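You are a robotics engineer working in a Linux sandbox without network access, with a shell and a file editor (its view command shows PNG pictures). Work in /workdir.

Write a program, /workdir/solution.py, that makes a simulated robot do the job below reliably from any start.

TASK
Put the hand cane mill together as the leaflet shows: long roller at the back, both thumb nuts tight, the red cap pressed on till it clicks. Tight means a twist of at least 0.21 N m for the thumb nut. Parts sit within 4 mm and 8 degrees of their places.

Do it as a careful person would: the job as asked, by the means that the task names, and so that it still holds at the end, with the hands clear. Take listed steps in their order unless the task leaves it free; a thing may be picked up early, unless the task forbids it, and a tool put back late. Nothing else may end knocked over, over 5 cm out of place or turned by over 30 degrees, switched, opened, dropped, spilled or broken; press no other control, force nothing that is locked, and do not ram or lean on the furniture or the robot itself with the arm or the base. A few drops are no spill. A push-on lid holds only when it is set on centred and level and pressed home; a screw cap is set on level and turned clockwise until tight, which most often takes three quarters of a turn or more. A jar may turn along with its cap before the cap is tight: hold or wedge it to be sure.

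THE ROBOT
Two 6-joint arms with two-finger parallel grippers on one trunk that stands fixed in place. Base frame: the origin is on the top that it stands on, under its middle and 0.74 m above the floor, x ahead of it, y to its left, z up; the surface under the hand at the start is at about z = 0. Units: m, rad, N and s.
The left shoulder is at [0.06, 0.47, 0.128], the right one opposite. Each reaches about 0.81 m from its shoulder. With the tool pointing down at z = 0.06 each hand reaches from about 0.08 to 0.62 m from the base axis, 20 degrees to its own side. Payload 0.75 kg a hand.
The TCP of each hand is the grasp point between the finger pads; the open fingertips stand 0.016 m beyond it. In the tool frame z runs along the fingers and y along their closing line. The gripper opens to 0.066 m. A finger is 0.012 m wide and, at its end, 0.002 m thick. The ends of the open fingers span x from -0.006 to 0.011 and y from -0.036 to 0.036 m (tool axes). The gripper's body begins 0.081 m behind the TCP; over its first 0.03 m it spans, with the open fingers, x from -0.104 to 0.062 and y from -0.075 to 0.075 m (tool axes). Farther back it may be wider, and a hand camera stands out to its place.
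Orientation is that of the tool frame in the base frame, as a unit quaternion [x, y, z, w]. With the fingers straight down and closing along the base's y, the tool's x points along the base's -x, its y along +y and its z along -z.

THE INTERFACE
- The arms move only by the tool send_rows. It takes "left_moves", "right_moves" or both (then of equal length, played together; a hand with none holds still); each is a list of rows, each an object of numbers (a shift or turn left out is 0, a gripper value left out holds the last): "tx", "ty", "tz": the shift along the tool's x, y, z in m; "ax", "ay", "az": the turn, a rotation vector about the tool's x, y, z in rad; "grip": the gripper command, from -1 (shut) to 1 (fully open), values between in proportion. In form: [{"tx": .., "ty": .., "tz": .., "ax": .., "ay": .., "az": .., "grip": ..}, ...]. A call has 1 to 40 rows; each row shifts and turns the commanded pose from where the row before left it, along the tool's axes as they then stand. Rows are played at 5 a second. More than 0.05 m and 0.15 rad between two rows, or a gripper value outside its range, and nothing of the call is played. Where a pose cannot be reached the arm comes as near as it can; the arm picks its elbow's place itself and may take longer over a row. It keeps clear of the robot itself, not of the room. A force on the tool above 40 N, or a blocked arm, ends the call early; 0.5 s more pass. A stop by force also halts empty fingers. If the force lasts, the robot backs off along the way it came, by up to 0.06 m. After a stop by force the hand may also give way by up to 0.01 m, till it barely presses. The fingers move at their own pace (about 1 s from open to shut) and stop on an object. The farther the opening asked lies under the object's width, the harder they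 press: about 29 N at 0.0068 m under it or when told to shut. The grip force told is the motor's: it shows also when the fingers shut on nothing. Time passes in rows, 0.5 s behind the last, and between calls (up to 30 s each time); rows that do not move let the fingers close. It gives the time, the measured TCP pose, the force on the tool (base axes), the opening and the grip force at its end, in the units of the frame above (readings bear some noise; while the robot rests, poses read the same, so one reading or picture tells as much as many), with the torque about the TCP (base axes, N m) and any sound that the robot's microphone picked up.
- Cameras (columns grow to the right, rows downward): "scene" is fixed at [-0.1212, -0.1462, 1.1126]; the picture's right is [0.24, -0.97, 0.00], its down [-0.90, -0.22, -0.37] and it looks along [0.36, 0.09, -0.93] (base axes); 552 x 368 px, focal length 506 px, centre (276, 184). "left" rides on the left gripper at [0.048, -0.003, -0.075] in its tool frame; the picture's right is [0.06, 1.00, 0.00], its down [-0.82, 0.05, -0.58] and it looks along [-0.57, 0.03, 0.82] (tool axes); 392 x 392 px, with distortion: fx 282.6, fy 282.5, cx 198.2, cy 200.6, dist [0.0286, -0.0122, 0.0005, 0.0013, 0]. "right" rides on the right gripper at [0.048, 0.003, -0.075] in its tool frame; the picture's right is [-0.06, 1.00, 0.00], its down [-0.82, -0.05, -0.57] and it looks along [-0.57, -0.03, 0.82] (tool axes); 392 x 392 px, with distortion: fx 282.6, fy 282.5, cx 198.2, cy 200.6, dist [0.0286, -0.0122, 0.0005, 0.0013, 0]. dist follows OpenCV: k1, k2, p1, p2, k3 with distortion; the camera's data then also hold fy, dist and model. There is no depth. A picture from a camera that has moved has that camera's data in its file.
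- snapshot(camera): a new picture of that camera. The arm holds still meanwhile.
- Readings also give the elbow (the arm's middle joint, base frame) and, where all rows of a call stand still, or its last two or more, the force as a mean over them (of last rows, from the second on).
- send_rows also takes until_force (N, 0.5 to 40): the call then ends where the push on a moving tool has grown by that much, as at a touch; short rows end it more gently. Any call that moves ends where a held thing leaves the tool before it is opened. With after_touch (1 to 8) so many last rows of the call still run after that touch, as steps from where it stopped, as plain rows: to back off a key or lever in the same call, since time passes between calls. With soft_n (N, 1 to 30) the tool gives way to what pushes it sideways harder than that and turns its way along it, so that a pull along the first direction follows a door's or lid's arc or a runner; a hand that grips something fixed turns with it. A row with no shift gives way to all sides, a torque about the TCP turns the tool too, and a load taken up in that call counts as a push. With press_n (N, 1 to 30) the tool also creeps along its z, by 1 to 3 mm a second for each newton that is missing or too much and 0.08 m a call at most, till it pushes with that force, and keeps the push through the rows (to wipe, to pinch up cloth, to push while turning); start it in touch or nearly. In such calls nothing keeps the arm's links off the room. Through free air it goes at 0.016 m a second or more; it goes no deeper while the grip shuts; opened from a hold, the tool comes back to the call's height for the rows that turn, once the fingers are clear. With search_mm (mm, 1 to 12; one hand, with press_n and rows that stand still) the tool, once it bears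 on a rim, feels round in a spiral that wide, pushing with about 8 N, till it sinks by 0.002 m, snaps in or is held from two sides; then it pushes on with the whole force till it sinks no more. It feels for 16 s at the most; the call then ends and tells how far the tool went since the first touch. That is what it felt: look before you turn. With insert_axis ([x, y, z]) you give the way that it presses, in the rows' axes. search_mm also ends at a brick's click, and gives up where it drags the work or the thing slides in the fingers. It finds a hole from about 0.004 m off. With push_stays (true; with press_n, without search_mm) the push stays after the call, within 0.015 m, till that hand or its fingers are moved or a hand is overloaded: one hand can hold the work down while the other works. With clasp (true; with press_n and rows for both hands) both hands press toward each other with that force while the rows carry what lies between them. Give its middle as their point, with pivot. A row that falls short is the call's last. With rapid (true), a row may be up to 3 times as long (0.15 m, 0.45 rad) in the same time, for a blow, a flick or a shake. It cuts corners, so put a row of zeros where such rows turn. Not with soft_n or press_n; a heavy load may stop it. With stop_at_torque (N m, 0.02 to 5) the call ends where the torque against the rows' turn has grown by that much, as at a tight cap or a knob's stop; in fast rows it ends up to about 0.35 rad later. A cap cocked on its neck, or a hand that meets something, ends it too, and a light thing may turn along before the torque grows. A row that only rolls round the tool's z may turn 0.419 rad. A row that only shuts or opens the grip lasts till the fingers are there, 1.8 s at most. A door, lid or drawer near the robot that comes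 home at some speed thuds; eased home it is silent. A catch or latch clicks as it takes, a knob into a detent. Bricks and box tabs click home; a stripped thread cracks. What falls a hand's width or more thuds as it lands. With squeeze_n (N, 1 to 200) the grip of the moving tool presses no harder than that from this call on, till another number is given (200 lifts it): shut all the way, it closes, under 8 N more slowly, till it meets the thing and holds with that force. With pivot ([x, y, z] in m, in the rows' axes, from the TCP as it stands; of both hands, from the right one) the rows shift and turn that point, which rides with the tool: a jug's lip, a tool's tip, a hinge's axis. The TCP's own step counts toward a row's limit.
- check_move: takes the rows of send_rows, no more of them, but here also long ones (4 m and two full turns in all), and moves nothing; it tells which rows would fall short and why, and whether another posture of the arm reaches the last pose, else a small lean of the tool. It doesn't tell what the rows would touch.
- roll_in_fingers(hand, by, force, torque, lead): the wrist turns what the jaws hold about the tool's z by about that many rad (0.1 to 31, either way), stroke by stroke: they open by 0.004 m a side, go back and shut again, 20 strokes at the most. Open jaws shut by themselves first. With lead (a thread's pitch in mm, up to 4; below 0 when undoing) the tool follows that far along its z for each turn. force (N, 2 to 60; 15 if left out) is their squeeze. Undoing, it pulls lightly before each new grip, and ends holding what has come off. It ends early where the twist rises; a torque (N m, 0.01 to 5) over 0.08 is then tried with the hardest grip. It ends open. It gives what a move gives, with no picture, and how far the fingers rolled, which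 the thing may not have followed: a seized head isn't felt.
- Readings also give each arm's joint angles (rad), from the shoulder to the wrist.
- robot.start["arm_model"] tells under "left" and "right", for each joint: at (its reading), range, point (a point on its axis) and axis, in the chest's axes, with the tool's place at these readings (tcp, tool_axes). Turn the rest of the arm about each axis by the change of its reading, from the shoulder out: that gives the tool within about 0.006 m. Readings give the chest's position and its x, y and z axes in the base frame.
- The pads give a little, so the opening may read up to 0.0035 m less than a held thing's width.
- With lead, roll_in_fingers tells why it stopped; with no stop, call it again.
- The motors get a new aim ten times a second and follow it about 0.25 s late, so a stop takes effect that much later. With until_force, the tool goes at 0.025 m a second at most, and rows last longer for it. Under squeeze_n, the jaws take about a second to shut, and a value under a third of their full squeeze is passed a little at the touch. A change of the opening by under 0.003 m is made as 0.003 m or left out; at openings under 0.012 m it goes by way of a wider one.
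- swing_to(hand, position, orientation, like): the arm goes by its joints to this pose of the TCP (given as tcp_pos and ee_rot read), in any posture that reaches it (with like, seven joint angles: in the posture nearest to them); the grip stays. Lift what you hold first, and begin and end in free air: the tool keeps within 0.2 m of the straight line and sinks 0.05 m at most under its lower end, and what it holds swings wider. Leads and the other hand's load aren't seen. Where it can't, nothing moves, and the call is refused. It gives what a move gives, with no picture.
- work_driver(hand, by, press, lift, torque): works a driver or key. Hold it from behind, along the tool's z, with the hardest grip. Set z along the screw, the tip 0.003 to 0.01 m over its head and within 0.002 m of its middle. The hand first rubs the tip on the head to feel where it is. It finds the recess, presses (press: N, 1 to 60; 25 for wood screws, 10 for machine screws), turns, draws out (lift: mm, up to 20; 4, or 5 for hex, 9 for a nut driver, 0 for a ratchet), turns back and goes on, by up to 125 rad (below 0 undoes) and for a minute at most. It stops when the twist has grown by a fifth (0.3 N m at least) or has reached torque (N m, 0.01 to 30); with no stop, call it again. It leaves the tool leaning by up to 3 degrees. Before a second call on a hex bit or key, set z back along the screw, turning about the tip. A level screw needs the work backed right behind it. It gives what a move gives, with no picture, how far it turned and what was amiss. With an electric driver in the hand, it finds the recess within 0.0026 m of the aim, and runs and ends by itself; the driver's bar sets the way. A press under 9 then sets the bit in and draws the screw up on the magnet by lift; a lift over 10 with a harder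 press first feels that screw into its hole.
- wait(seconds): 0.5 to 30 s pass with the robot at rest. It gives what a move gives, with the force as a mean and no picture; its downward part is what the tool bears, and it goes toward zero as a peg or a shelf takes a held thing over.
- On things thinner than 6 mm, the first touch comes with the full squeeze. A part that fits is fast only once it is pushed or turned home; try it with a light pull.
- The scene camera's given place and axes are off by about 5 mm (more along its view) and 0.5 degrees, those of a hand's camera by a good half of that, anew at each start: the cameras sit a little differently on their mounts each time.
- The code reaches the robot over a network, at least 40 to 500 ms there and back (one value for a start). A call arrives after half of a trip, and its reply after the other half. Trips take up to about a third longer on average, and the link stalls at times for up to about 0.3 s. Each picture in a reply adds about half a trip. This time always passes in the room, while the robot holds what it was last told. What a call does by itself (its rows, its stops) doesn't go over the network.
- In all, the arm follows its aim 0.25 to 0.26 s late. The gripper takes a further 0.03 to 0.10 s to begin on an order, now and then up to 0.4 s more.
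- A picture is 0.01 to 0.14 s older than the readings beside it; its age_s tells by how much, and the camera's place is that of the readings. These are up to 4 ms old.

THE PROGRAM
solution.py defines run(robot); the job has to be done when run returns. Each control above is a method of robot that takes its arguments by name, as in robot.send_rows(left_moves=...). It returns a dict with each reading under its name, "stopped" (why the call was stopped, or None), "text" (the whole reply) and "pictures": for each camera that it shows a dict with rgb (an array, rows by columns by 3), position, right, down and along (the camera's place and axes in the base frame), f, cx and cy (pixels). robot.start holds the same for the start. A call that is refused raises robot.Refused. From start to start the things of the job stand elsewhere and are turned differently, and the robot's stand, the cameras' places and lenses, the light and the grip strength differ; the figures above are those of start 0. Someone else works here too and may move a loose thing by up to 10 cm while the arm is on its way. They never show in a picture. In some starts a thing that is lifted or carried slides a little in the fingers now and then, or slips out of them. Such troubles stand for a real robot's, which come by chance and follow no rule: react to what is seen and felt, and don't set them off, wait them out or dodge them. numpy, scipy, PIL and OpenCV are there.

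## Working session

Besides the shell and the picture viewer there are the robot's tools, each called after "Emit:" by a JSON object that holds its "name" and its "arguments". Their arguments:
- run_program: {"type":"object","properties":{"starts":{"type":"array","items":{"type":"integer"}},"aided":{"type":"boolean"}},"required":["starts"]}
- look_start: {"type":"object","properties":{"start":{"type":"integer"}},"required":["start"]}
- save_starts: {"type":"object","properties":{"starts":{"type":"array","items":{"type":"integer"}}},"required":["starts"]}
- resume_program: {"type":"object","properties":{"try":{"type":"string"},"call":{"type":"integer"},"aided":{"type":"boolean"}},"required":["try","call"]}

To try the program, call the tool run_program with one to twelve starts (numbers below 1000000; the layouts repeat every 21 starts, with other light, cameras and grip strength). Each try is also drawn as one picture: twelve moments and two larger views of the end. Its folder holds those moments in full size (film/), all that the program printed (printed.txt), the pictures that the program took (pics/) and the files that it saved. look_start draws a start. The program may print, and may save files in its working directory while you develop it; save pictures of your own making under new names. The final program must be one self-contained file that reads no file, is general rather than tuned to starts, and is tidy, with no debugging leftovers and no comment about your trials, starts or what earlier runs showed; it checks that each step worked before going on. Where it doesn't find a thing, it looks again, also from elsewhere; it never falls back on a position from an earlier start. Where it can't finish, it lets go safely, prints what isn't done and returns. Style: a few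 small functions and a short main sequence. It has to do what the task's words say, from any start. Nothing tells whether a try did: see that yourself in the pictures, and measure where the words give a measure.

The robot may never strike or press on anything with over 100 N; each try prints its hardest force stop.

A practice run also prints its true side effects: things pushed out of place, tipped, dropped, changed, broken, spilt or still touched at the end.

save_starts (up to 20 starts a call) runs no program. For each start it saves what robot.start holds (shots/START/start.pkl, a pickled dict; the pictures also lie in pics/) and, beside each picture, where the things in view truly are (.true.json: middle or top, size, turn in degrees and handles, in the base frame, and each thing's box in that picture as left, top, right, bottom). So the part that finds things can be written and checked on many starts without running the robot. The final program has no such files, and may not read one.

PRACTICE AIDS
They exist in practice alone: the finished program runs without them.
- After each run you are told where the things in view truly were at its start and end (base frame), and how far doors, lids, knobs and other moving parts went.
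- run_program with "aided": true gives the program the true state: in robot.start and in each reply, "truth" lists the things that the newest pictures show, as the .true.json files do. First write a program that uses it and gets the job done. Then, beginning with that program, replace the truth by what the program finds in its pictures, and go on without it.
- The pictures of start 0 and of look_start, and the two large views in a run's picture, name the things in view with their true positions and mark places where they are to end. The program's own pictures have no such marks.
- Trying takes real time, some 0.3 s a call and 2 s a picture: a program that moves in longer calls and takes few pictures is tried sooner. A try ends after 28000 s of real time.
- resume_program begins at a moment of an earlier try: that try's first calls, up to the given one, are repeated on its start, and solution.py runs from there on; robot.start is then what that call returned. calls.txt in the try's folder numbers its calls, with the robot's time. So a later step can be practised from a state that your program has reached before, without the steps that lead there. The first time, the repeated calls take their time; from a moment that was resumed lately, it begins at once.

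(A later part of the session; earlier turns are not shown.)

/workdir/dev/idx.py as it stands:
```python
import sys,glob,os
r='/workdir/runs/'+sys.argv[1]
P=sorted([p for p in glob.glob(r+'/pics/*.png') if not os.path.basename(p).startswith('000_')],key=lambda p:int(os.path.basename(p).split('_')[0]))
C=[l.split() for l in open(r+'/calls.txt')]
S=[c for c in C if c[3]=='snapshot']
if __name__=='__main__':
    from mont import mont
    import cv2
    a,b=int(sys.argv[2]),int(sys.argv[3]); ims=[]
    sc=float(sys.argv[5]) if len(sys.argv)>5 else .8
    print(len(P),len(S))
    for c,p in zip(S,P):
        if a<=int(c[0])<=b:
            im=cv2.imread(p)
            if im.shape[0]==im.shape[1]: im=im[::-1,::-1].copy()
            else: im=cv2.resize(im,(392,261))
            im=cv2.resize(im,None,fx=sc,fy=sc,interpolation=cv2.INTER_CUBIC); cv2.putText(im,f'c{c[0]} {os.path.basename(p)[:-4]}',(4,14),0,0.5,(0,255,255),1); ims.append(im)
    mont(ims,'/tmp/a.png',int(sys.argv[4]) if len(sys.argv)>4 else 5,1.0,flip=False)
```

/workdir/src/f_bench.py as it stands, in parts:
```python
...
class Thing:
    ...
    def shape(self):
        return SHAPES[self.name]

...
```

View /tmp/m98a.png

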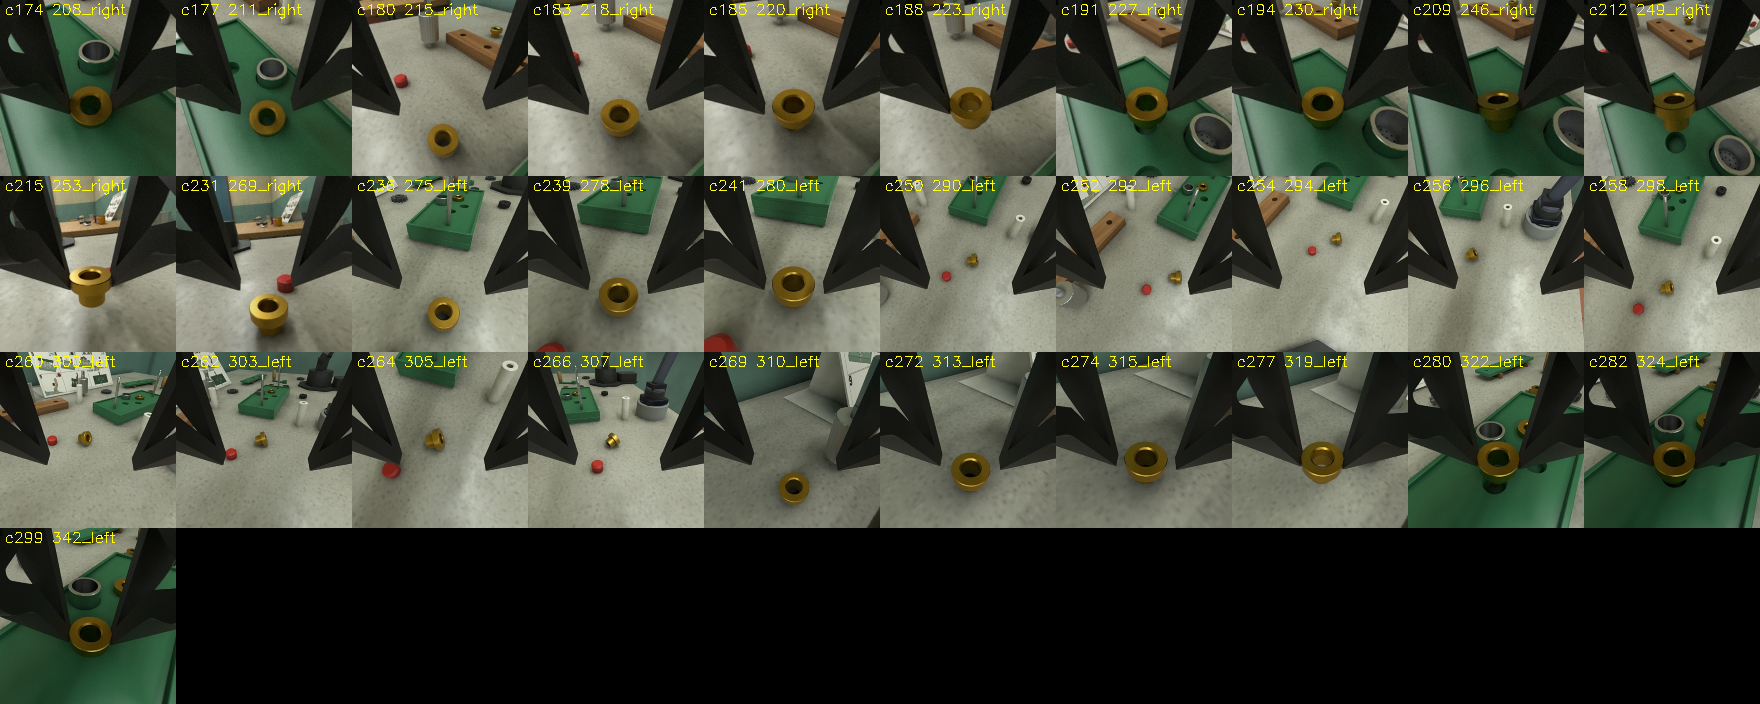

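View /tmp/m104.png

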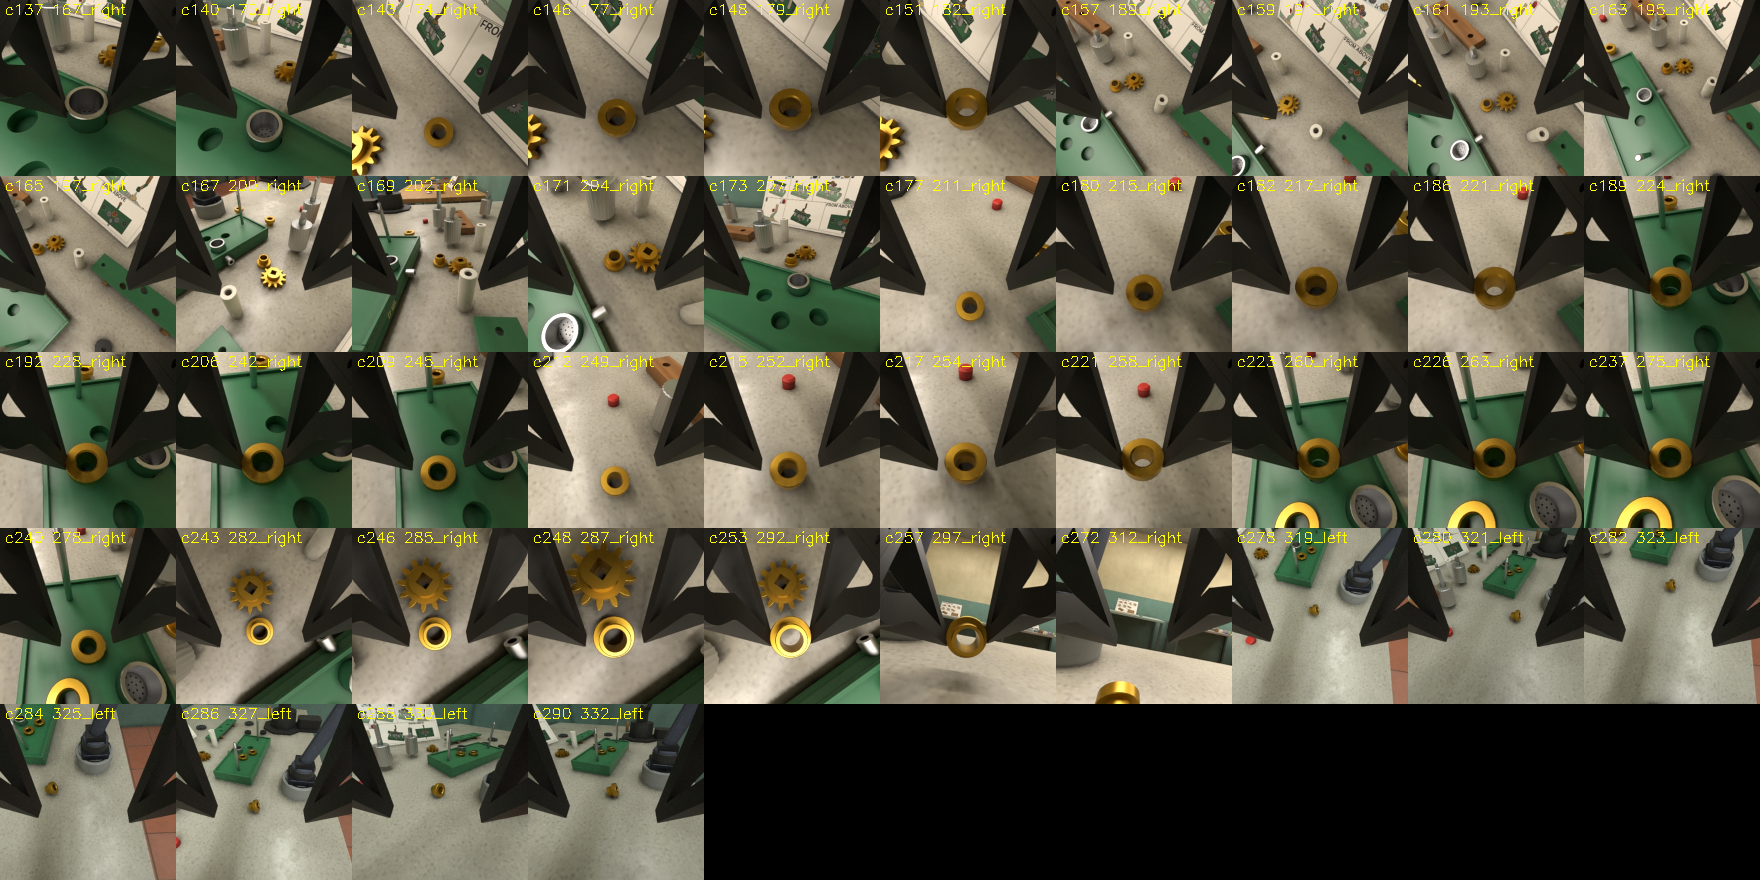

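```bash
cd /workdir/dev; i=0; for a in "97 135 200" "97 412 470" "100 135 260" "103 100 150" "98 440 560" "104 385 470"; do i=$((i+1)); set -- $a; python3 idx.py 055_start$1 $2 $3 12 0.38 >/dev/null; cp /tmp/a.png /tmp/p$i.png; done; python3 - <<'EOF'
import cv2,numpy as np
L=['97 bush','97 long roller','100 bush','103 cup','98 last bush','104 last bush']
def blk(i):
    im=cv2.imread(f'/tmp/p{i+1}.png'); t=np.zeros((22,im.shape[1],3),np.uint8); cv2.putText(t,L[i],(4,17),0,.6,(255,255,255),1); return np.vstack([t,im])
cv2.imwrite('/tmp/q1.png',np.vstack([blk(i) for i in range(4)])); cv2.imwrite('/tmp/q2.png',np.vstack([blk(i) for i in (4,5)]))
EOF
```

```text
(no output)
```

View /tmp/q1.png

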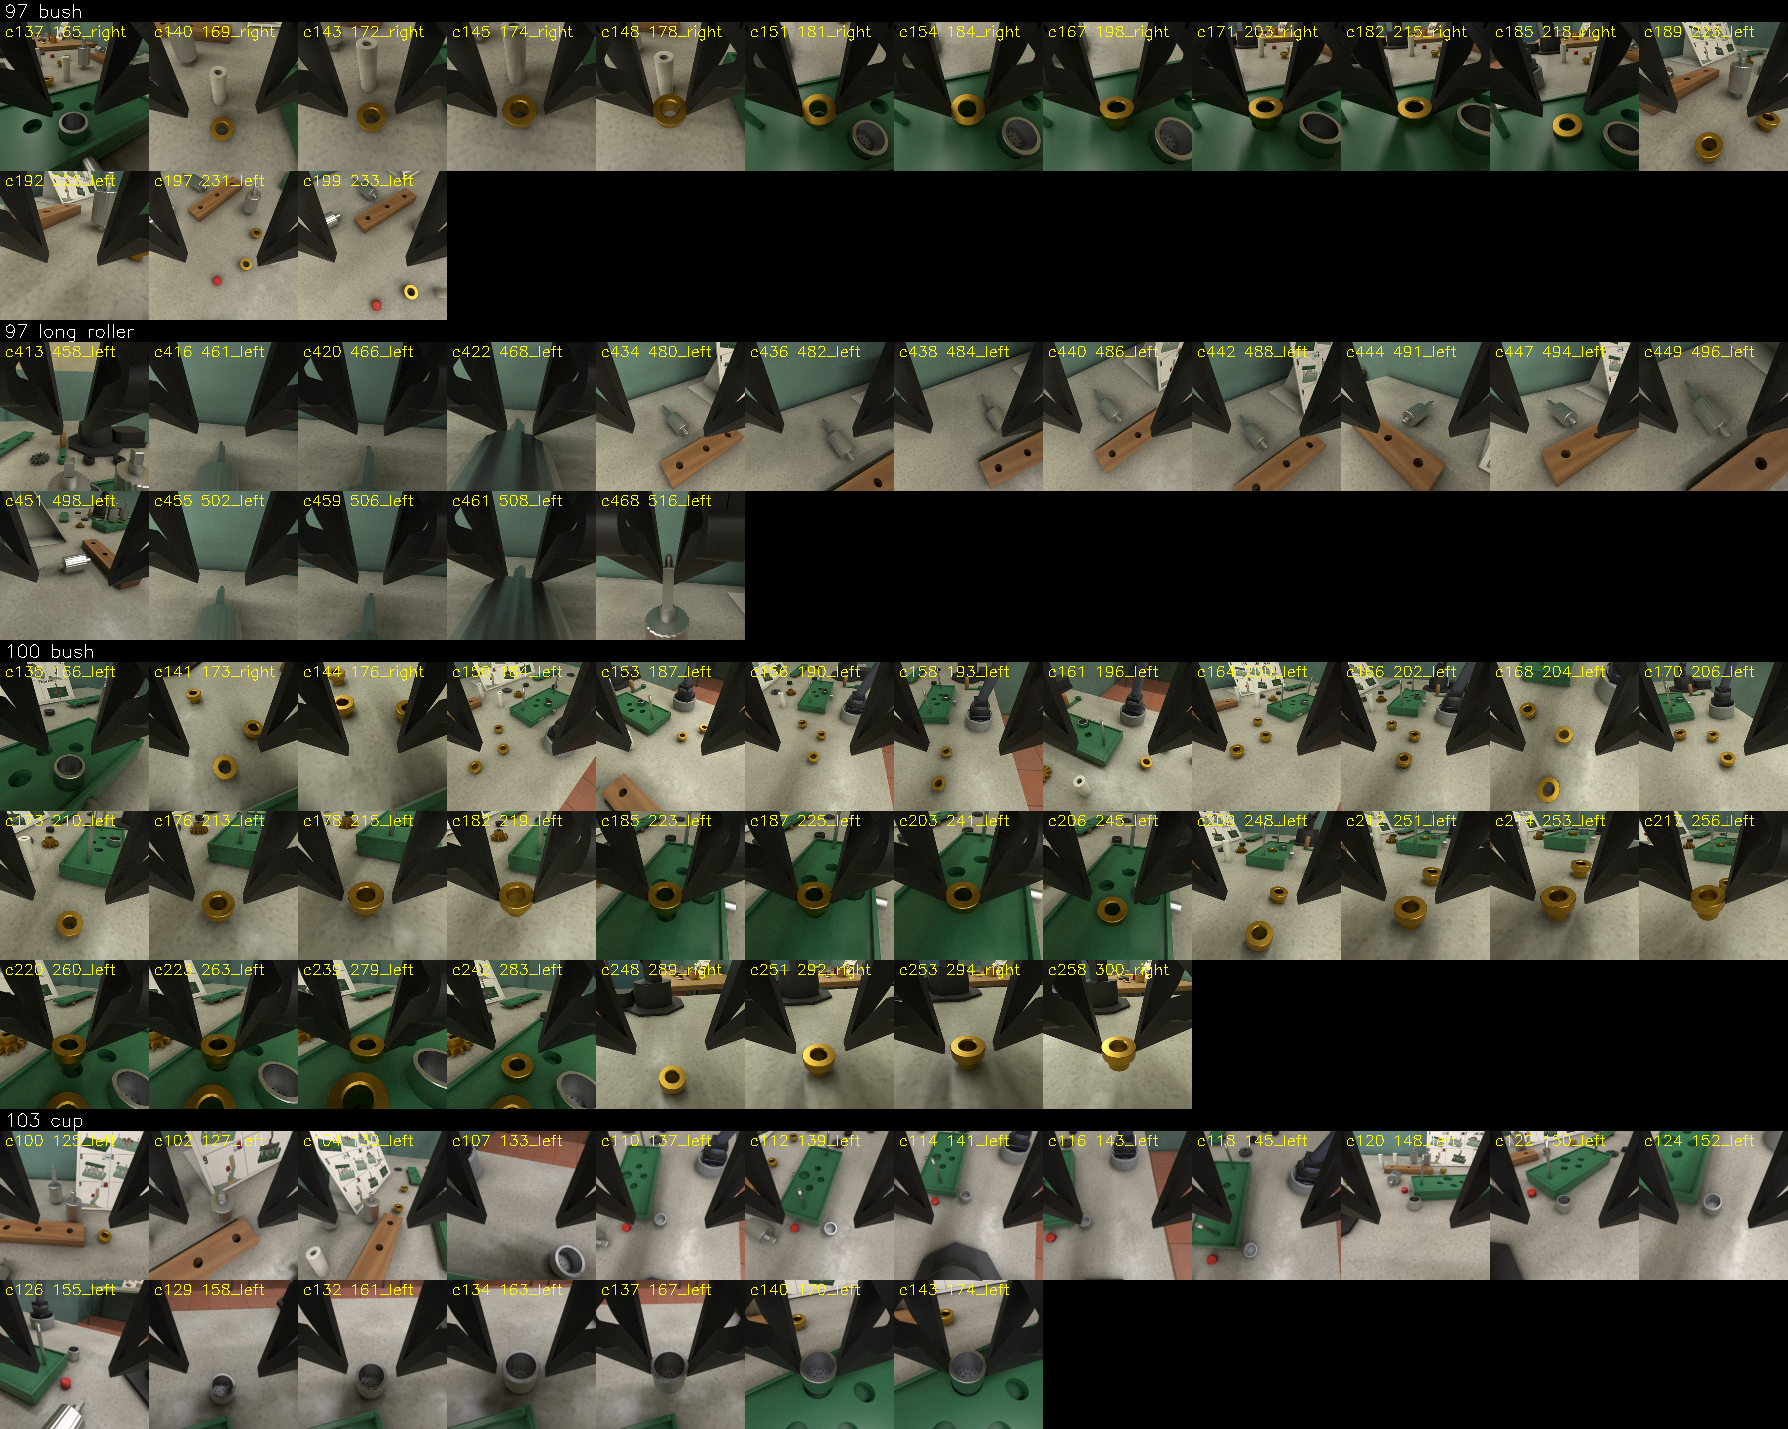

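View /tmp/q2.png

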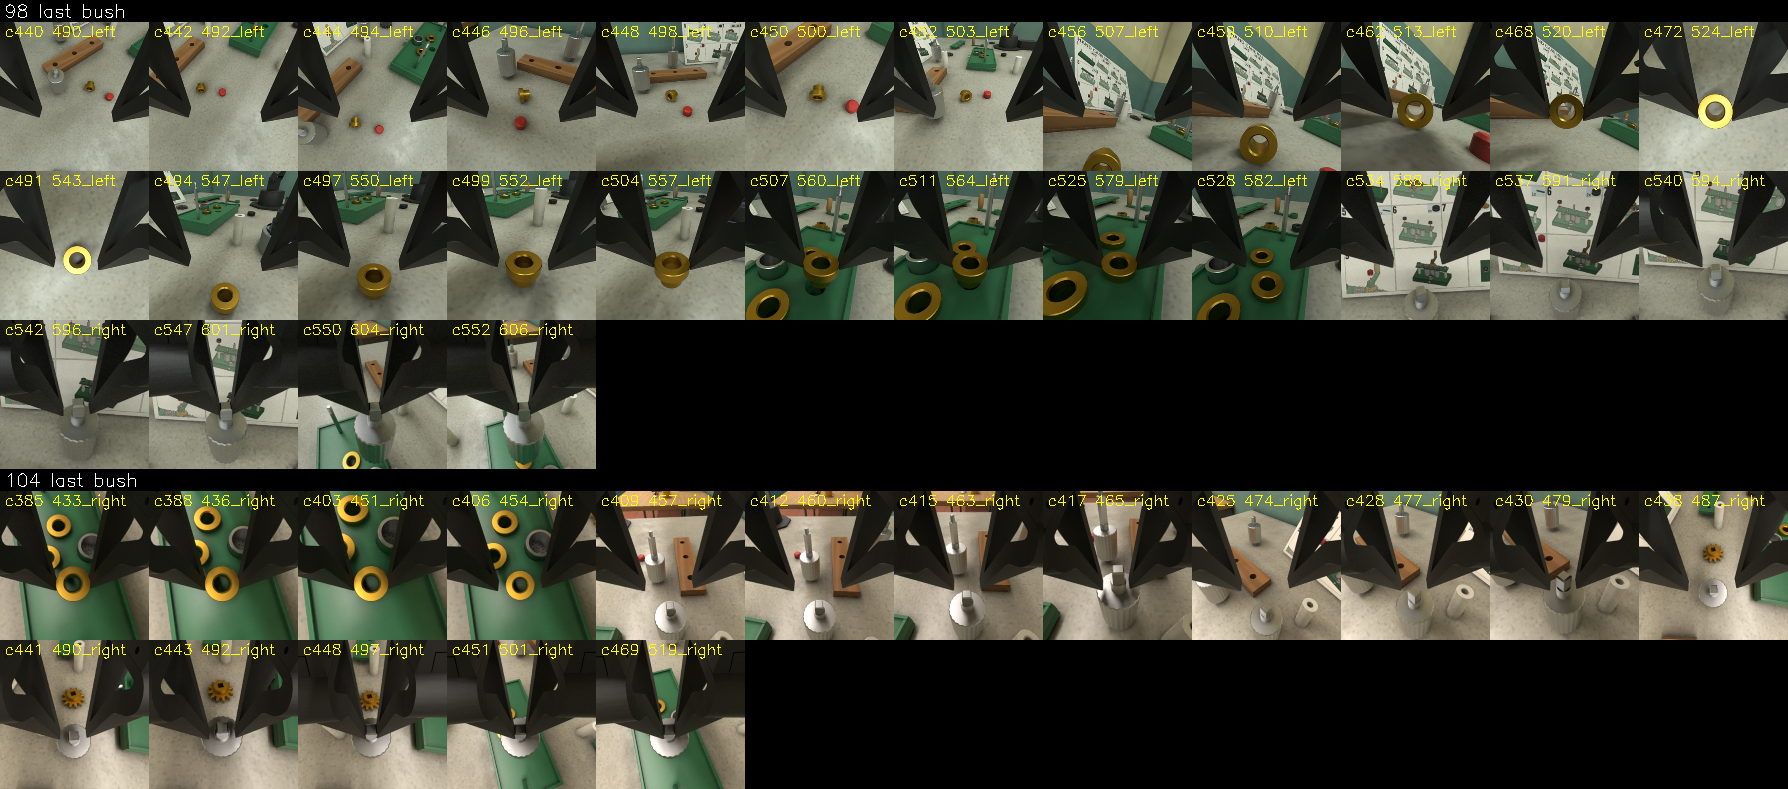

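Emit:
{"name": "run_program", "arguments": {"starts": [107,108,109,110,111,112,113,114,115,116,117]}}

```text
start 107: the program crashed; ended at 1309 s after 603 calls; force stops 0; side effects: none; picture: runs/056_start107/film.png
truly, at the start (base frame, m): mill foot middle [0.265, 0.056, 0.061], turned -94.0 degrees; bush middle [0.398, -0.049, 0.011], turned -22.0 degrees; long roller middle [0.47, 0.342, 0.07], turned 164.0 degrees; drive gear middle [0.277, -0.279, 0.012], turned 80.0 degrees; bush middle [0.287, 0.333, 0.011], turned -63.0 degrees; short roller middle [0.554, 0.37, 0.052], turned 95.0 degrees; gear middle [0.034, -0.114, 0.008], turned 13.0 degrees; bush middle [0.173, 0.396, 0.011], turned -124.0 degrees; short roller middle [0.219, 0.252, 0.052], turned -6.0 degrees; gear middle [0.257, -0.467, 0.008], turned -113.0 degrees; spacer middle [0.139, 0.164, 0.034], turned 12.0 degrees; spacer middle [0.236, 0.304, 0.034], turned 5.0 degrees; strainer cup middle [0.427, 0.075, 0.015], turned 86.0 degrees; bearing plate middle [0.391, -0.329, 0.018], turned -94.0 degrees; thumb nut middle [0.349, -0.157, 0.008], turned -8.0 degrees; thumb nut middle [0.105, -0.289, 0.008], turned -84.0 degrees
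truly, at the end (base frame, m): mill foot middle [0.266, 0.056, 0.061], turned -94.0 degrees; long roller middle [0.297, 0.053, 0.091], turned 86.0 degrees; drive gear middle [0.277, -0.279, 0.012], turned 80.0 degrees; short roller middle [0.271, 0.015, 0.073], turned 41.0 degrees; gear middle [0.034, -0.114, 0.008], turned 13.0 degrees; short roller middle [0.275, 0.095, 0.073], turned 42.0 degrees; gear middle [0.257, -0.467, 0.008], turned -113.0 degrees; spacer middle [0.291, 0.159, 0.064], turned 28.0 degrees; spacer middle [0.278, -0.05, 0.064], turned -6.0 degrees; strainer cup middle [0.241, 0.057, 0.031], turned 101.0 degrees; bearing plate middle [0.395, -0.322, 0.018], turned -83.0 degrees; crank middle [0.249, -0.343, 0.032], turned 176.0 degrees; thumb nut middle [0.349, -0.157, 0.008], turned -8.0 degrees; thumb nut middle [0.105, -0.289, 0.008], turned -84.0 degrees; crank cap middle [0.27, 0.5, 0.009], turned 142.0 degrees; plate rest middle [0.391, -0.329, 0.007], turned -93.0 degrees
Trouble with the bush: the bush has shifted too far in the fingers.
Trouble with the bush: the bush is not where it should be.
Trouble with the plate: the right arm stopped short.
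Traceback (most recent call last):
  File "solution.py", line 2129, in run
    carry_out(bench, steps[0])
    ~~~~~~~~~^^^^^^^^^^^^^^^^^
  File "solution.py", line 2094, in carry_out
    fit_part(bench, step)
    ~~~~~~~~^^^^^^^^^^^^^
  File "solution.py", line 2058, in fit_part
    plan = fetch(bench, amiss or things, Goal(partial(seats_for, bench, step), step.ledges[0] + 15, step.put is screw_on))
  File "solution.py", line 1870, in fetch
    if plan.cost < 20 or not (make_room(bench, plan.thing) or hand_over(bench, plan.thing, goal, plan.cost)):
                                                              ~~~~~~~~~^^^^^^^^^^^^^^^^^^^^^^^^^^^^^^^^^^^^
  File "solution.py", line 1859, in hand_over
    stop = (stopover(bench, thing, stops * (thing.upturned or thing.lying), on_table(bench, spots[:3]), limit)
                                   ~~~~~~^~~~~~~~~~~~~~~~~~~~~~~~~~~~~~~~~
TypeError: can't multiply sequence by non-int of type 'numpy.bool'

start 108: the program ran to its end; ended at 2263 s after 1079 calls; force stops 0; side effects: none; picture: runs/056_start108/film.png
truly, at the start (base frame, m): mill foot middle [0.136, -0.05, 0.061], turned -91.0 degrees; bush middle [0.275, 0.146, 0.011], turned -87.0 degrees; long roller middle [0.363, 0.215, 0.077], turned -82.0 degrees; drive gear middle [0.326, -0.15, 0.012], turned 90.0 degrees; bush middle [0.128, 0.249, 0.011], turned 102.0 degrees; short roller middle [0.462, 0.328, 0.022], turned 94.0 degrees; gear middle [0.502, -0.273, 0.008], turned -62.0 degrees; bush middle [0.181, 0.189, 0.011], turned 89.0 degrees; short roller middle [0.419, 0.025, 0.052], turned 21.0 degrees; spacer middle [0.498, 0.313, 0.034], turned -21.0 degrees; spacer middle [0.43, 0.448, 0.034], turned 89.0 degrees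; strainer cup middle [0.207, 0.361, 0.015], turned 77.0 degrees; bearing plate middle [0.405, -0.325, 0.018], turned -90.0 degrees; crank middle [0.277, -0.26, 0.032], turned -111.0 degrees; thumb nut middle [0.251, -0.146, 0.008], turned -76.0 degrees; thumb nut middle [0.199, -0.228, 0.008], turned -88.0 degrees
truly, at the end (base frame, m): mill foot middle [0.136, -0.05, 0.061], turned -91.0 degrees; drive gear middle [0.167, -0.052, 0.122], turned 89.0 degrees; short roller middle [0.143, -0.091, 0.073], turned -16.0 degrees; gear middle [0.143, -0.09, 0.117], turned -15.0 degrees; short roller middle [0.144, -0.012, 0.073], turned 15.0 degrees; gear middle [0.144, -0.012, 0.117], turned -165.0 degrees; strainer cup middle [0.111, -0.051, 0.031], turned 77.0 degrees; bearing plate middle [0.155, -0.051, 0.103], turned -91.0 degrees; crank middle [0.204, -0.052, 0.164], turned -1.0 degrees; thumb nut middle [0.157, 0.054, 0.115], turned -25.0 degrees; thumb nut middle [0.153, -0.156, 0.115], turned -111.0 degrees; crank cap middle [0.167, -0.052, 0.159], turned -43.0 degrees; plate rest middle [0.405, -0.325, 0.007], turned -90.0 degrees
Trouble with the bush: the bush has shifted too far in the fingers.
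Trouble with the gear: the gear is not where it should be.
The mill is put together.

start 109: the program ran to its end; ended at 2148 s after 1060 calls; force stops 0; side effects: none; picture: runs/056_start109/film.png
truly, at the start (base frame, m): mill foot middle [0.27, -0.034, 0.061], turned -96.0 degrees; bush middle [0.057, 0.221, 0.011], turned -6.0 degrees; long roller middle [0.529, 0.205, 0.07], turned 50.0 degrees; drive gear middle [0.48, -0.389, 0.012], turned -10.0 degrees; bush middle [0.395, 0.409, 0.011], turned -79.0 degrees; short roller middle [0.534, 0.288, 0.052], turned -133.0 degrees; gear middle [0.239, -0.231, 0.008], turned -106.0 degrees; bush middle [0.119, 0.348, 0.011], turned -15.0 degrees; short roller middle [0.451, 0.055, 0.052], turned -141.0 degrees; gear middle [0.233, -0.491, 0.008], turned 28.0 degrees; spacer middle [0.486, -0.004, 0.034], turned 99.0 degrees; spacer middle [0.439, -0.015, 0.034], turned 159.0 degrees; strainer cup middle [0.269, 0.402, 0.015], turned 18.0 degrees; bearing plate middle [0.398, -0.402, 0.018], turned -92.0 degrees; crank middle [0.413, -0.14, 0.032], turned 79.0 degrees; thumb nut middle [0.133, -0.254, 0.008], turned 13.0 degrees
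truly, at the end (base frame, m): mill foot middle [0.27, -0.034, 0.061], turned -96.0 degrees; drive gear middle [0.301, -0.038, 0.122], turned 84.0 degrees; short roller middle [0.281, 0.004, 0.073], turned 129.0 degrees; gear middle [0.281, 0.004, 0.117], turned -49.0 degrees; short roller middle [0.274, -0.074, 0.073], turned -170.0 degrees; gear middle [0.274, -0.075, 0.117], turned 99.0 degrees; strainer cup middle [0.245, -0.033, 0.031], turned 5.0 degrees; bearing plate middle [0.289, -0.037, 0.103], turned -96.0 degrees; crank middle [0.338, -0.041, 0.164], turned -5.0 degrees; thumb nut middle [0.299, 0.069, 0.115], turned 24.0 degrees; thumb nut middle [0.278, -0.14, 0.115], turned -42.0 degrees; crank cap middle [0.3, -0.038, 0.159], turned -168.0 degrees; plate rest middle [0.398, -0.402, 0.007], turned -92.0 degrees; roller block middle [0.4, 0.23, 0.013], turned -90.0 degrees
Trouble with the short roller: the left arm stopped short.
The mill is put together.

start 110: the program ran to its end; ended at 2333 s after 1035 calls; force stops 0; side effects: none; picture: runs/056_start110/film.png
truly, at the start (base frame, m): mill foot middle [0.195, -0.002, 0.061], turned -109.0 degrees; bush middle [0.04, 0.173, 0.011], turned 49.0 degrees; long roller middle [0.566, 0.262, 0.07], turned 44.0 degrees; drive gear middle [0.369, -0.029, 0.012], turned 73.0 degrees; bush middle [0.435, 0.008, 0.011], turned -83.0 degrees; short roller middle [0.322, 0.493, 0.052], turned -22.0 degrees; gear middle [0.186, -0.405, 0.008], turned -179.0 degrees; bush middle [0.221, 0.337, 0.011], turned -63.0 degrees; short roller middle [0.366, 0.06, 0.022], turned -14.0 degrees; spacer middle [0.251, 0.259, 0.034], turned 50.0 degrees; spacer middle [0.459, 0.237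, 0.034], turned 20.0 degrees; strainer cup middle [0.283, 0.355, 0.015], turned -106.0 degrees; bearing plate middle [0.436, -0.246, 0.018], turned -93.0 degrees; crank middle [0.226, -0.555, 0.032], turned 70.0 degrees; thumb nut middle [0.207, -0.216, 0.008], turned -77.0 degrees; thumb nut middle [0.286, -0.26, 0.008], turned 7.0 degrees
truly, at the end (base frame, m): mill foot middle [0.195, -0.002, 0.061], turned -109.0 degrees; drive gear middle [0.224, -0.012, 0.122], turned 71.0 degrees; short roller middle [0.216, 0.033, 0.073], turned -64.0 degrees; gear middle [0.216, 0.034, 0.117], turned 116.0 degrees; short roller middle [0.19, -0.043, 0.073], turned 26.0 degrees; gear middle [0.191, -0.042, 0.117], turned -154.0 degrees; strainer cup middle [0.172, 0.005, 0.031], turned -136.0 degrees; bearing plate middle [0.214, -0.009, 0.103], turned -109.0 degrees; crank middle [0.26, -0.024, 0.164], turned -19.0 degrees; thumb nut middle [0.248, 0.091, 0.115], turned -132.0 degrees; thumb nut middle [0.179, -0.108, 0.115], turned 11.0 degrees; crank cap middle [0.225, -0.012, 0.159], turned 130.0 degrees; roller block middle [0.371, 0.256, 0.013], turned -83.0 degrees
Trouble with the nut: the nut is not where it should be.
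The mill is put together.

start 111: the program ran to its end; ended at 2024 s after 1026 calls; force stops 0; side effects: none; picture: runs/056_start111/film.png
truly, at the start (base frame, m): mill foot middle [0.203, -0.033, 0.061], turned -57.0 degrees; bush middle [0.446, 0.055, 0.011], turned 2.0 degrees; long roller middle [0.23, 0.356, 0.07], turned 53.0 degrees; drive gear middle [0.428, -0.072, 0.012], turned 179.0 degrees; bush middle [0.389, 0.001, 0.011], turned -83.0 degrees; short roller middle [0.359, 0.453, 0.052], turned -135.0 degrees; gear middle [0.318, -0.491, 0.008], turned 112.0 degrees; bush middle [0.102, 0.192, 0.011], turned -152.0 degrees; short roller middle [0.279, 0.188, 0.052], turned 49.0 degrees; gear middle [0.321, -0.249, 0.008], turned 174.0 degrees; spacer middle [0.391, 0.112, 0.034], turned -25.0 degrees; spacer middle [0.137, 0.285, 0.034], turned 65.0 degrees; strainer cup middle [0.46, 0.112, 0.015], turned 113.0 degrees; bearing plate middle [0.418, -0.269, 0.018], turned -82.0 degrees; crank middle [0.283, -0.346, 0.032], turned -155.0 degrees; thumb nut middle [0.2, -0.231, 0.008], turned 0.0 degrees
truly, at the end (base frame, m): mill foot middle [0.203, -0.033, 0.061], turned -57.0 degrees; drive gear middle [0.23, -0.016, 0.122], turned -147.0 degrees; short roller middle [0.189, 0.004, 0.073], turned -162.0 degrees; gear middle [0.232, -0.063, 0.117], turned -162.0 degrees; short roller middle [0.232, -0.063, 0.073], turned 18.0 degrees; gear middle [0.188, 0.004, 0.117], turned -72.0 degrees; strainer cup middle [0.182, -0.048, 0.031], turned -39.0 degrees; bearing plate middle [0.22, -0.023, 0.103], turned -57.0 degrees; crank middle [0.261, 0.004, 0.164], turned 33.0 degrees; thumb nut middle [0.276,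 -0.111, 0.115], turned -27.0 degrees; thumb nut middle [0.163, 0.066, 0.115], turned 102.0 degrees; crank cap middle [0.23, -0.017, 0.159], turned -69.0 degrees; roller block middle [0.4, 0.28, 0.013], turned -90.0 degrees; plate rest middle [0.418, -0.27, 0.007], turned -82.0 degrees
Trouble with the nut: the nut has shifted too far in the fingers.
The mill is put together.

start 112: the program crashed; ended at 947 s after 448 calls; force stops 0; side effects: none; picture: runs/056_start112/film.png
truly, at the start (base frame, m): mill foot middle [0.195, 0.151, 0.061], turned -77.0 degrees; bush middle [0.616, 0.307, 0.011], turned 84.0 degrees; long roller middle [0.537, 0.369, 0.07], turned 99.0 degrees; drive gear middle [0.394, -0.093, 0.012], turned -85.0 degrees; bush middle [0.3, 0.524, 0.011], turned -110.0 degrees; short roller middle [0.507, 0.459, 0.022], turned 91.0 degrees; gear middle [0.401, 0.007, 0.008], turned 172.0 degrees; bush middle [0.192, 0.373, 0.011], turned -9.0 degrees; short roller middle [0.443, 0.148, 0.052], turned 178.0 degrees; gear middle [0.097, -0.315, 0.008], turned 149.0 degrees; spacer middle [0.544, 0.414, 0.01], turned 92.0 degrees; spacer middle [0.394, 0.582, 0.034], turned -125.0 degrees; strainer cup middle [0.379, 0.127, 0.015], turned 30.0 degrees; bearing plate middle [0.433, -0.26, 0.018], turned -91.0 degrees; crank middle [0.301, -0.282, 0.032], turned 38.0 degrees; thumb nut middle [0.116, -0.108, 0.008], turned 118.0 degrees
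truly, at the end (base frame, m): mill foot middle [0.195, 0.151, 0.061], turned -77.0 degrees; long roller middle [0.225, 0.158, 0.091], turned 13.0 degrees; drive gear middle [0.394, -0.093, 0.012], turned -85.0 degrees; short roller middle [0.212, 0.115, 0.073], turned -64.0 degrees; gear middle [0.401, 0.007, 0.008], turned 172.0 degrees; short roller middle [0.194, 0.192, 0.073], turned 118.0 degrees; gear middle [0.097, -0.315, 0.008], turned 149.0 degrees; spacer middle [0.544, 0.414, 0.01], turned 92.0 degrees; spacer middle [0.19, 0.257, 0.064], turned 162.0 degrees; strainer cup middle [0.171, 0.146, 0.031], turned -15.0 degrees; bearing plate middle [0.433, -0.26, 0.018], turned -91.0 degrees; crank middle [0.301, -0.282, 0.032], turned 38.0 degrees; thumb nut middle [0.116, -0.108, 0.008], turned 118.0 degrees; thumb nut middle [0.318, -0.11, 0.008], turned 24.0 degrees; crank cap middle [0.259, 0.416, 0.009], turned -45.0 degrees; roller block middle [0.4, 0.38, 0.013], turned -90.0 degrees
Trouble with the spacer: the fingers do not get round the spacer.
Traceback (most recent call last):
  File "solution.py", line 2129, in run
    carry_out(bench, steps[0])
    ~~~~~~~~~^^^^^^^^^^^^^^^^^
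  File "solution.py", line 2094, in carry_out
    fit_part(bench, step)
    ~~~~~~~~^^^^^^^^^^^^^
  File "solution.py", line 2058, in fit_part
    plan = fetch(bench, amiss or things, Goal(partial(seats_for, bench, step), step.ledges[0] + 15, step.put is screw_on))
  File "solution.py", line 1870, in fetch
    if plan.cost < 20 or not (make_room(bench, plan.thing) or hand_over(bench, plan.thing, goal, plan.cost)):
                                                              ~~~~~~~~~^^^^^^^^^^^^^^^^^^^^^^^^^^^^^^^^^^^^
  File "solution.py", line 1859, in hand_over
    stop = (stopover(bench, thing, stops * (thing.upturned or thing.lying), on_table(bench, spots[:3]), limit)
                                   ~~~~~~^~~~~~~~~~~~~~~~~~~~~~~~~~~~~~~~~
TypeError: can't multiply sequence by non-int of type 'numpy.bool'

start 113: the program ran to its end; ended at 1845 s after 989 calls; force stops 0; side effects: none; picture: runs/056_start113/film.png
truly, at the start (base frame, m): mill foot middle [0.223, -0.118, 0.061], turned -83.0 degrees; bush middle [0.493, 0.149, 0.011], turned 32.0 degrees; long roller middle [0.387, 0.179, 0.077], turned -90.0 degrees; drive gear middle [0.209, -0.337, 0.012], turned 172.0 degrees; bush middle [0.424, -0.083, 0.011], turned 100.0 degrees; short roller middle [0.329, 0.356, 0.052], turned -88.0 degrees; gear middle [0.358, -0.265, 0.008], turned -177.0 degrees; bush middle [0.257, 0.176, 0.011], turned 35.0 degrees; short roller middle [0.277, 0.092, 0.022], turned 90.0 degrees; spacer middle [0.378, -0.027, 0.034], turned 60.0 degrees; spacer middle [0.351, -0.1, 0.034], turned 105.0 degrees; strainer cup middle [0.262, 0.321, 0.015], turned -31.0 degrees; bearing plate middle [0.417, -0.441, 0.018], turned -92.0 degrees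; crank middle [0.196, -0.495, 0.032], turned 79.0 degrees; thumb nut middle [0.28, -0.361, 0.008], turned 0.0 degrees; thumb nut middle [0.341, -0.328, 0.008], turned 180.0 degrees
truly, at the end (base frame, m): mill foot middle [0.223, -0.118, 0.061], turned -83.0 degrees; drive gear middle [0.254, -0.114, 0.122], turned -173.0 degrees; short roller middle [0.226, -0.077, 0.073], turned -158.0 degrees; gear middle [0.227, -0.077, 0.117], turned -68.0 degrees; short roller middle [0.236, -0.157, 0.073], turned 111.0 degrees; gear middle [0.236, -0.157, 0.117], turned 112.0 degrees; strainer cup middle [0.2, -0.121, 0.031], turned -120.0 degrees; bearing plate middle [0.243, -0.115, 0.103], turned -84.0 degrees; crank middle [0.291, -0.109, 0.164], turned 8.0 degrees; thumb nut middle [0.23, -0.011, 0.115], turned 2.0 degrees; thumb nut middle [0.254, -0.22, 0.115], turned -173.0 degrees; crank cap middle [0.254, -0.114, 0.159], turned 80.0 degrees; plate rest middle [0.417, -0.441, 0.007], turned -92.0 degrees
The mill is put together.

start 114: the program ran to its end; ended at 1876 s after 983 calls; force stops 0; side effects: none; picture: runs/056_start114/film.png
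truly, at the start (base frame, m): mill foot middle [0.229, -0.057, 0.061], turned -66.0 degrees; bush middle [0.387, -0.189, 0.011], turned 153.0 degrees; long roller middle [0.4, 0.18, 0.077], turned -90.0 degrees; drive gear middle [0.317, -0.416, 0.012], turned -60.0 degrees; bush middle [0.152, 0.332, 0.011], turned 46.0 degrees; short roller middle [0.4, 0.26, 0.059], turned -90.0 degrees; gear middle [0.299, -0.287, 0.008], turned 133.0 degrees; bush middle [0.491, 0.139, 0.011], turned -158.0 degrees; short roller middle [0.418, 0.014, 0.052], turned 42.0 degrees; gear middle [0.172, -0.564, 0.008], turned 4.0 degrees; spacer middle [0.364, 0.384, 0.034], turned -89.0 degrees; spacer middle [0.32, 0.358, 0.034], turned 132.0 degrees; strainer cup middle [0.523, 0.33, 0.015], turned -87.0 degrees; bearing plate middle [0.442, -0.446, 0.018], turned -96.0 degrees; crank middle [0.284, -0.617, 0.032], turned 125.0 degrees; thumb nut middle [0.053, -0.196, 0.008], turned -119.0 degrees
truly, at the end (base frame, m): mill foot middle [0.229, -0.057, 0.061], turned -66.0 degrees; long roller middle [0.257, -0.044, 0.091], turned -156.0 degrees; drive gear middle [0.257, -0.045, 0.122], turned 24.0 degrees; short roller middle [0.22, -0.018, 0.073], turned -170.0 degrees; gear middle [0.253, -0.09, 0.117], turned 159.0 degrees; short roller middle [0.252, -0.09, 0.073], turned 69.0 degrees; gear middle [0.221, -0.017, 0.117], turned -171.0 degrees; strainer cup middle [0.206, -0.068, 0.031], turned 168.0 degrees; bearing plate middle [0.247, -0.05, 0.103], turned -66.0 degrees; crank middle [0.291, -0.029, 0.164], turned 25.0 degrees; thumb nut middle [0.288, -0.145, 0.115], turned -173.0 degrees; thumb nut middle [0.204, 0.047, 0.115], turned -18.0 degrees; crank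 cap middle [0.257, -0.044, 0.159], turned 68.0 degrees; plate rest middle [0.442, -0.446, 0.007], turned -96.0 degrees
The mill is put together.

start 115: the program ran to its end; ended at 2223 s after 1087 calls; force stops 0; side effects: none; picture: runs/056_start115/film.png
truly, at the start (base frame, m): mill foot middle [0.209, 0.06, 0.061], turned -87.0 degrees; bush middle [0.334, 0.152, 0.011], turned -72.0 degrees; long roller middle [0.51, 0.429, 0.022], turned -110.0 degrees; drive gear middle [0.115, -0.242, 0.012], turned -118.0 degrees; bush middle [0.415, 0.089, 0.011], turned 112.0 degrees; short roller middle [0.617, 0.448, 0.022], turned -93.0 degrees; gear middle [0.384, 0.013, 0.008], turned -66.0 degrees; bush middle [0.289, 0.275, 0.011], turned -82.0 degrees; short roller middle [0.42, 0.247, 0.052], turned -13.0 degrees; gear middle [0.379, -0.383, 0.008], turned -30.0 degrees; spacer middle [0.275, 0.443, 0.034], turned 9.0 degrees; spacer middle [0.182, 0.29, 0.034], turned 165.0 degrees; strainer cup middle [0.053, 0.29, 0.015], turned 94.0 degrees; bearing plate middle [0.403, -0.204, 0.018], turned -89.0 degrees; crank middle [0.205, -0.367, 0.032], turned 145.0 degrees; thumb nut middle [0.134, -0.169, 0.008], turned -42.0 degrees
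truly, at the end (base frame, m): mill foot middle [0.209, 0.06, 0.061], turned -87.0 degrees; drive gear middle [0.24, 0.061, 0.122], turned -87.0 degrees; short roller middle [0.215, 0.099, 0.073], turned -162.0 degrees; gear middle [0.215, 0.099, 0.117], turned -72.0 degrees; short roller middle [0.219, 0.02, 0.073], turned -72.0 degrees; gear middle [0.22, 0.02, 0.117], turned 19.0 degrees; spacer middle [0.233, -0.045, 0.064], turned -49.0 degrees; strainer cup middle [0.184, 0.058, 0.031], turned 153.0 degrees; bearing plate middle [0.228, 0.061, 0.103], turned -87.0 degrees; crank middle [0.277, 0.063, 0.164], turned 3.0 degrees; thumb nut middle [0.234, -0.044, 0.115], turned -30.0 degrees; thumb nut middle [0.222, 0.166, 0.115], turned 144.0 degrees; crank cap middle [0.24, 0.061, 0.159], turned 43.0 degrees; roller block middle [0.391, 0.399, 0.013], turned -88.0 degrees
Trouble with the short roller: the left arm stopped short.
Trouble with the long roller: the left arm stopped short.
Trouble with the nut: the nut has shifted too far in the fingers.
The mill is put together.

start 116: the program ran to its end; ended at 2242 s after 1083 calls; force stops 0; side effects: none; picture: runs/056_start116/film.png
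truly, at the start (base frame, m): mill foot middle [0.257, -0.112, 0.061], turned -90.0 degrees; bush middle [0.327, 0.064, 0.011], turned -121.0 degrees; long roller middle [0.282, 0.239, 0.07], turned -41.0 degrees; drive gear middle [0.42, -0.093, 0.012], turned -175.0 degrees; bush middle [0.099, 0.346, 0.011], turned 98.0 degrees; short roller middle [0.349, 0.356, 0.052], turned -45.0 degrees; gear middle [0.214, -0.45, 0.008], turned 132.0 degrees; bush middle [0.327, 0.17, 0.011], turned 107.0 degrees; short roller middle [0.47, 0.176, 0.052], turned 65.0 degrees; gear middle [0.348, -0.311, 0.008], turned 61.0 degrees; spacer middle [0.089, 0.058, 0.034], turned 142.0 degrees; spacer middle [0.16, 0.029, 0.034], turned -90.0 degrees; strainer cup middle [0.124, 0.166, 0.015], turned 69.0 degrees; bearing plate middle [0.338, -0.499, 0.018], turned -98.0 degrees; crank middle [0.232, -0.599, 0.032], turned 60.0 degrees; thumb nut middle [0.154, -0.2, 0.008], turned 91.0 degrees
truly, at the end (base frame, m): mill foot middle [0.257, -0.112, 0.061], turned -90.0 degrees; drive gear middle [0.288, -0.113, 0.122], turned -90.0 degrees; short roller middle [0.265, -0.073, 0.073], turned -75.0 degrees; gear middle [0.265, -0.073, 0.117], turned -165.0 degrees; short roller middle [0.265, -0.152, 0.073], turned 14.0 degrees; gear middle [0.265, -0.153, 0.117], turned 103.0 degrees; strainer cup middle [0.233, -0.113, 0.031], turned 88.0 degrees; bearing plate middle [0.276, -0.113, 0.103], turned -90.0 degrees; crank middle [0.325, -0.113, 0.164], turned 0.0 degrees; thumb nut middle [0.276, -0.217, 0.115], turned 37.0 degrees; thumb nut middle [0.276, -0.007, 0.115], turned -69.0 degrees; crank cap middle [0.288, -0.113, 0.159], turned 103.0 degrees; plate rest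 middle [0.338, -0.499, 0.007], turned -98.0 degrees
Trouble with the bush: the bush has shifted too far in the fingers.
Trouble with the long roller: the fingers are not on the flats of the roller.
Trouble with the nut: the nut is not where it should be.
The mill is put together.

start 117: the program ran to its end; ended at 2501 s after 1132 calls; force stops 0; side effects: none; picture: runs/056_start117/film.png
truly, at the start (base frame, m): mill foot middle [0.208, 0.029, 0.061], turned -86.0 degrees; bush middle [0.341, 0.159, 0.011], turned -161.0 degrees; long roller middle [0.532, 0.371, 0.07], turned 20.0 degrees; drive gear middle [0.303, -0.182, 0.012], turned 52.0 degrees; bush middle [0.215, 0.281, 0.011], turned -150.0 degrees; short roller middle [0.411, 0.504, 0.052], turned 128.0 degrees; gear middle [0.457, -0.054, 0.008], turned -122.0 degrees; bush middle [0.491, 0.437, 0.011], turned 105.0 degrees; short roller middle [0.404, 0.238, 0.059], turned -87.0 degrees; gear middle [0.142, -0.327, 0.008], turned -58.0 degrees; spacer middle [0.456, 0.043, 0.034], turned -179.0 degrees; spacer middle [0.349, -0.046, 0.034], turned 53.0 degrees; strainer cup middle [0.109, 0.262, 0.015], turned -22.0 degrees; bearing plate middle [0.405, -0.26, 0.018], turned -79.0 degrees; crank middle [0.218, -0.408, 0.032], turned 81.0 degrees; thumb nut middle [0.226, -0.165, 0.008], turned 51.0 degrees
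truly, at the end (base frame, m): mill foot middle [0.208, 0.029, 0.061], turned -86.0 degrees; bush middle [0.213, 0.069, 0.028], turned -159.0 degrees; long roller middle [0.239, 0.031, 0.091], turned -85.0 degrees; drive gear middle [0.239, 0.032, 0.122], turned 95.0 degrees; short roller middle [0.213, 0.069, 0.073], turned 20.0 degrees; gear middle [0.457, -0.054, 0.008], turned -122.0 degrees; bush middle [0.239, 0.031, 0.028], turned -46.0 degrees; short roller middle [0.219, -0.01, 0.073], turned -160.0 degrees; gear middle [0.234, -0.348, 0.025], turned -174.0 degrees; spacer middle [0.22, 0.135, 0.064], turned 166.0 degrees; spacer middle [0.235, -0.074, 0.064], turned 51.0 degrees; strainer cup middle [0.185, 0.026, 0.031], turned 23.0 degrees; bearing plate middle [0.228, 0.031, 0.103], turned -86.0 degrees; crank middle [0.218, -0.409, 0.032], turned 81.0 degrees; thumb nut middle [0.219, 0.135, 0.115], turned -140.0 degrees; thumb nut middle [0.235, -0.074, 0.115], turned 47.0 degrees
Trouble with the gear: the right arm stopped short.
Stopped: the gear does not show anywhere. Not done: gear, crank, cap.
```

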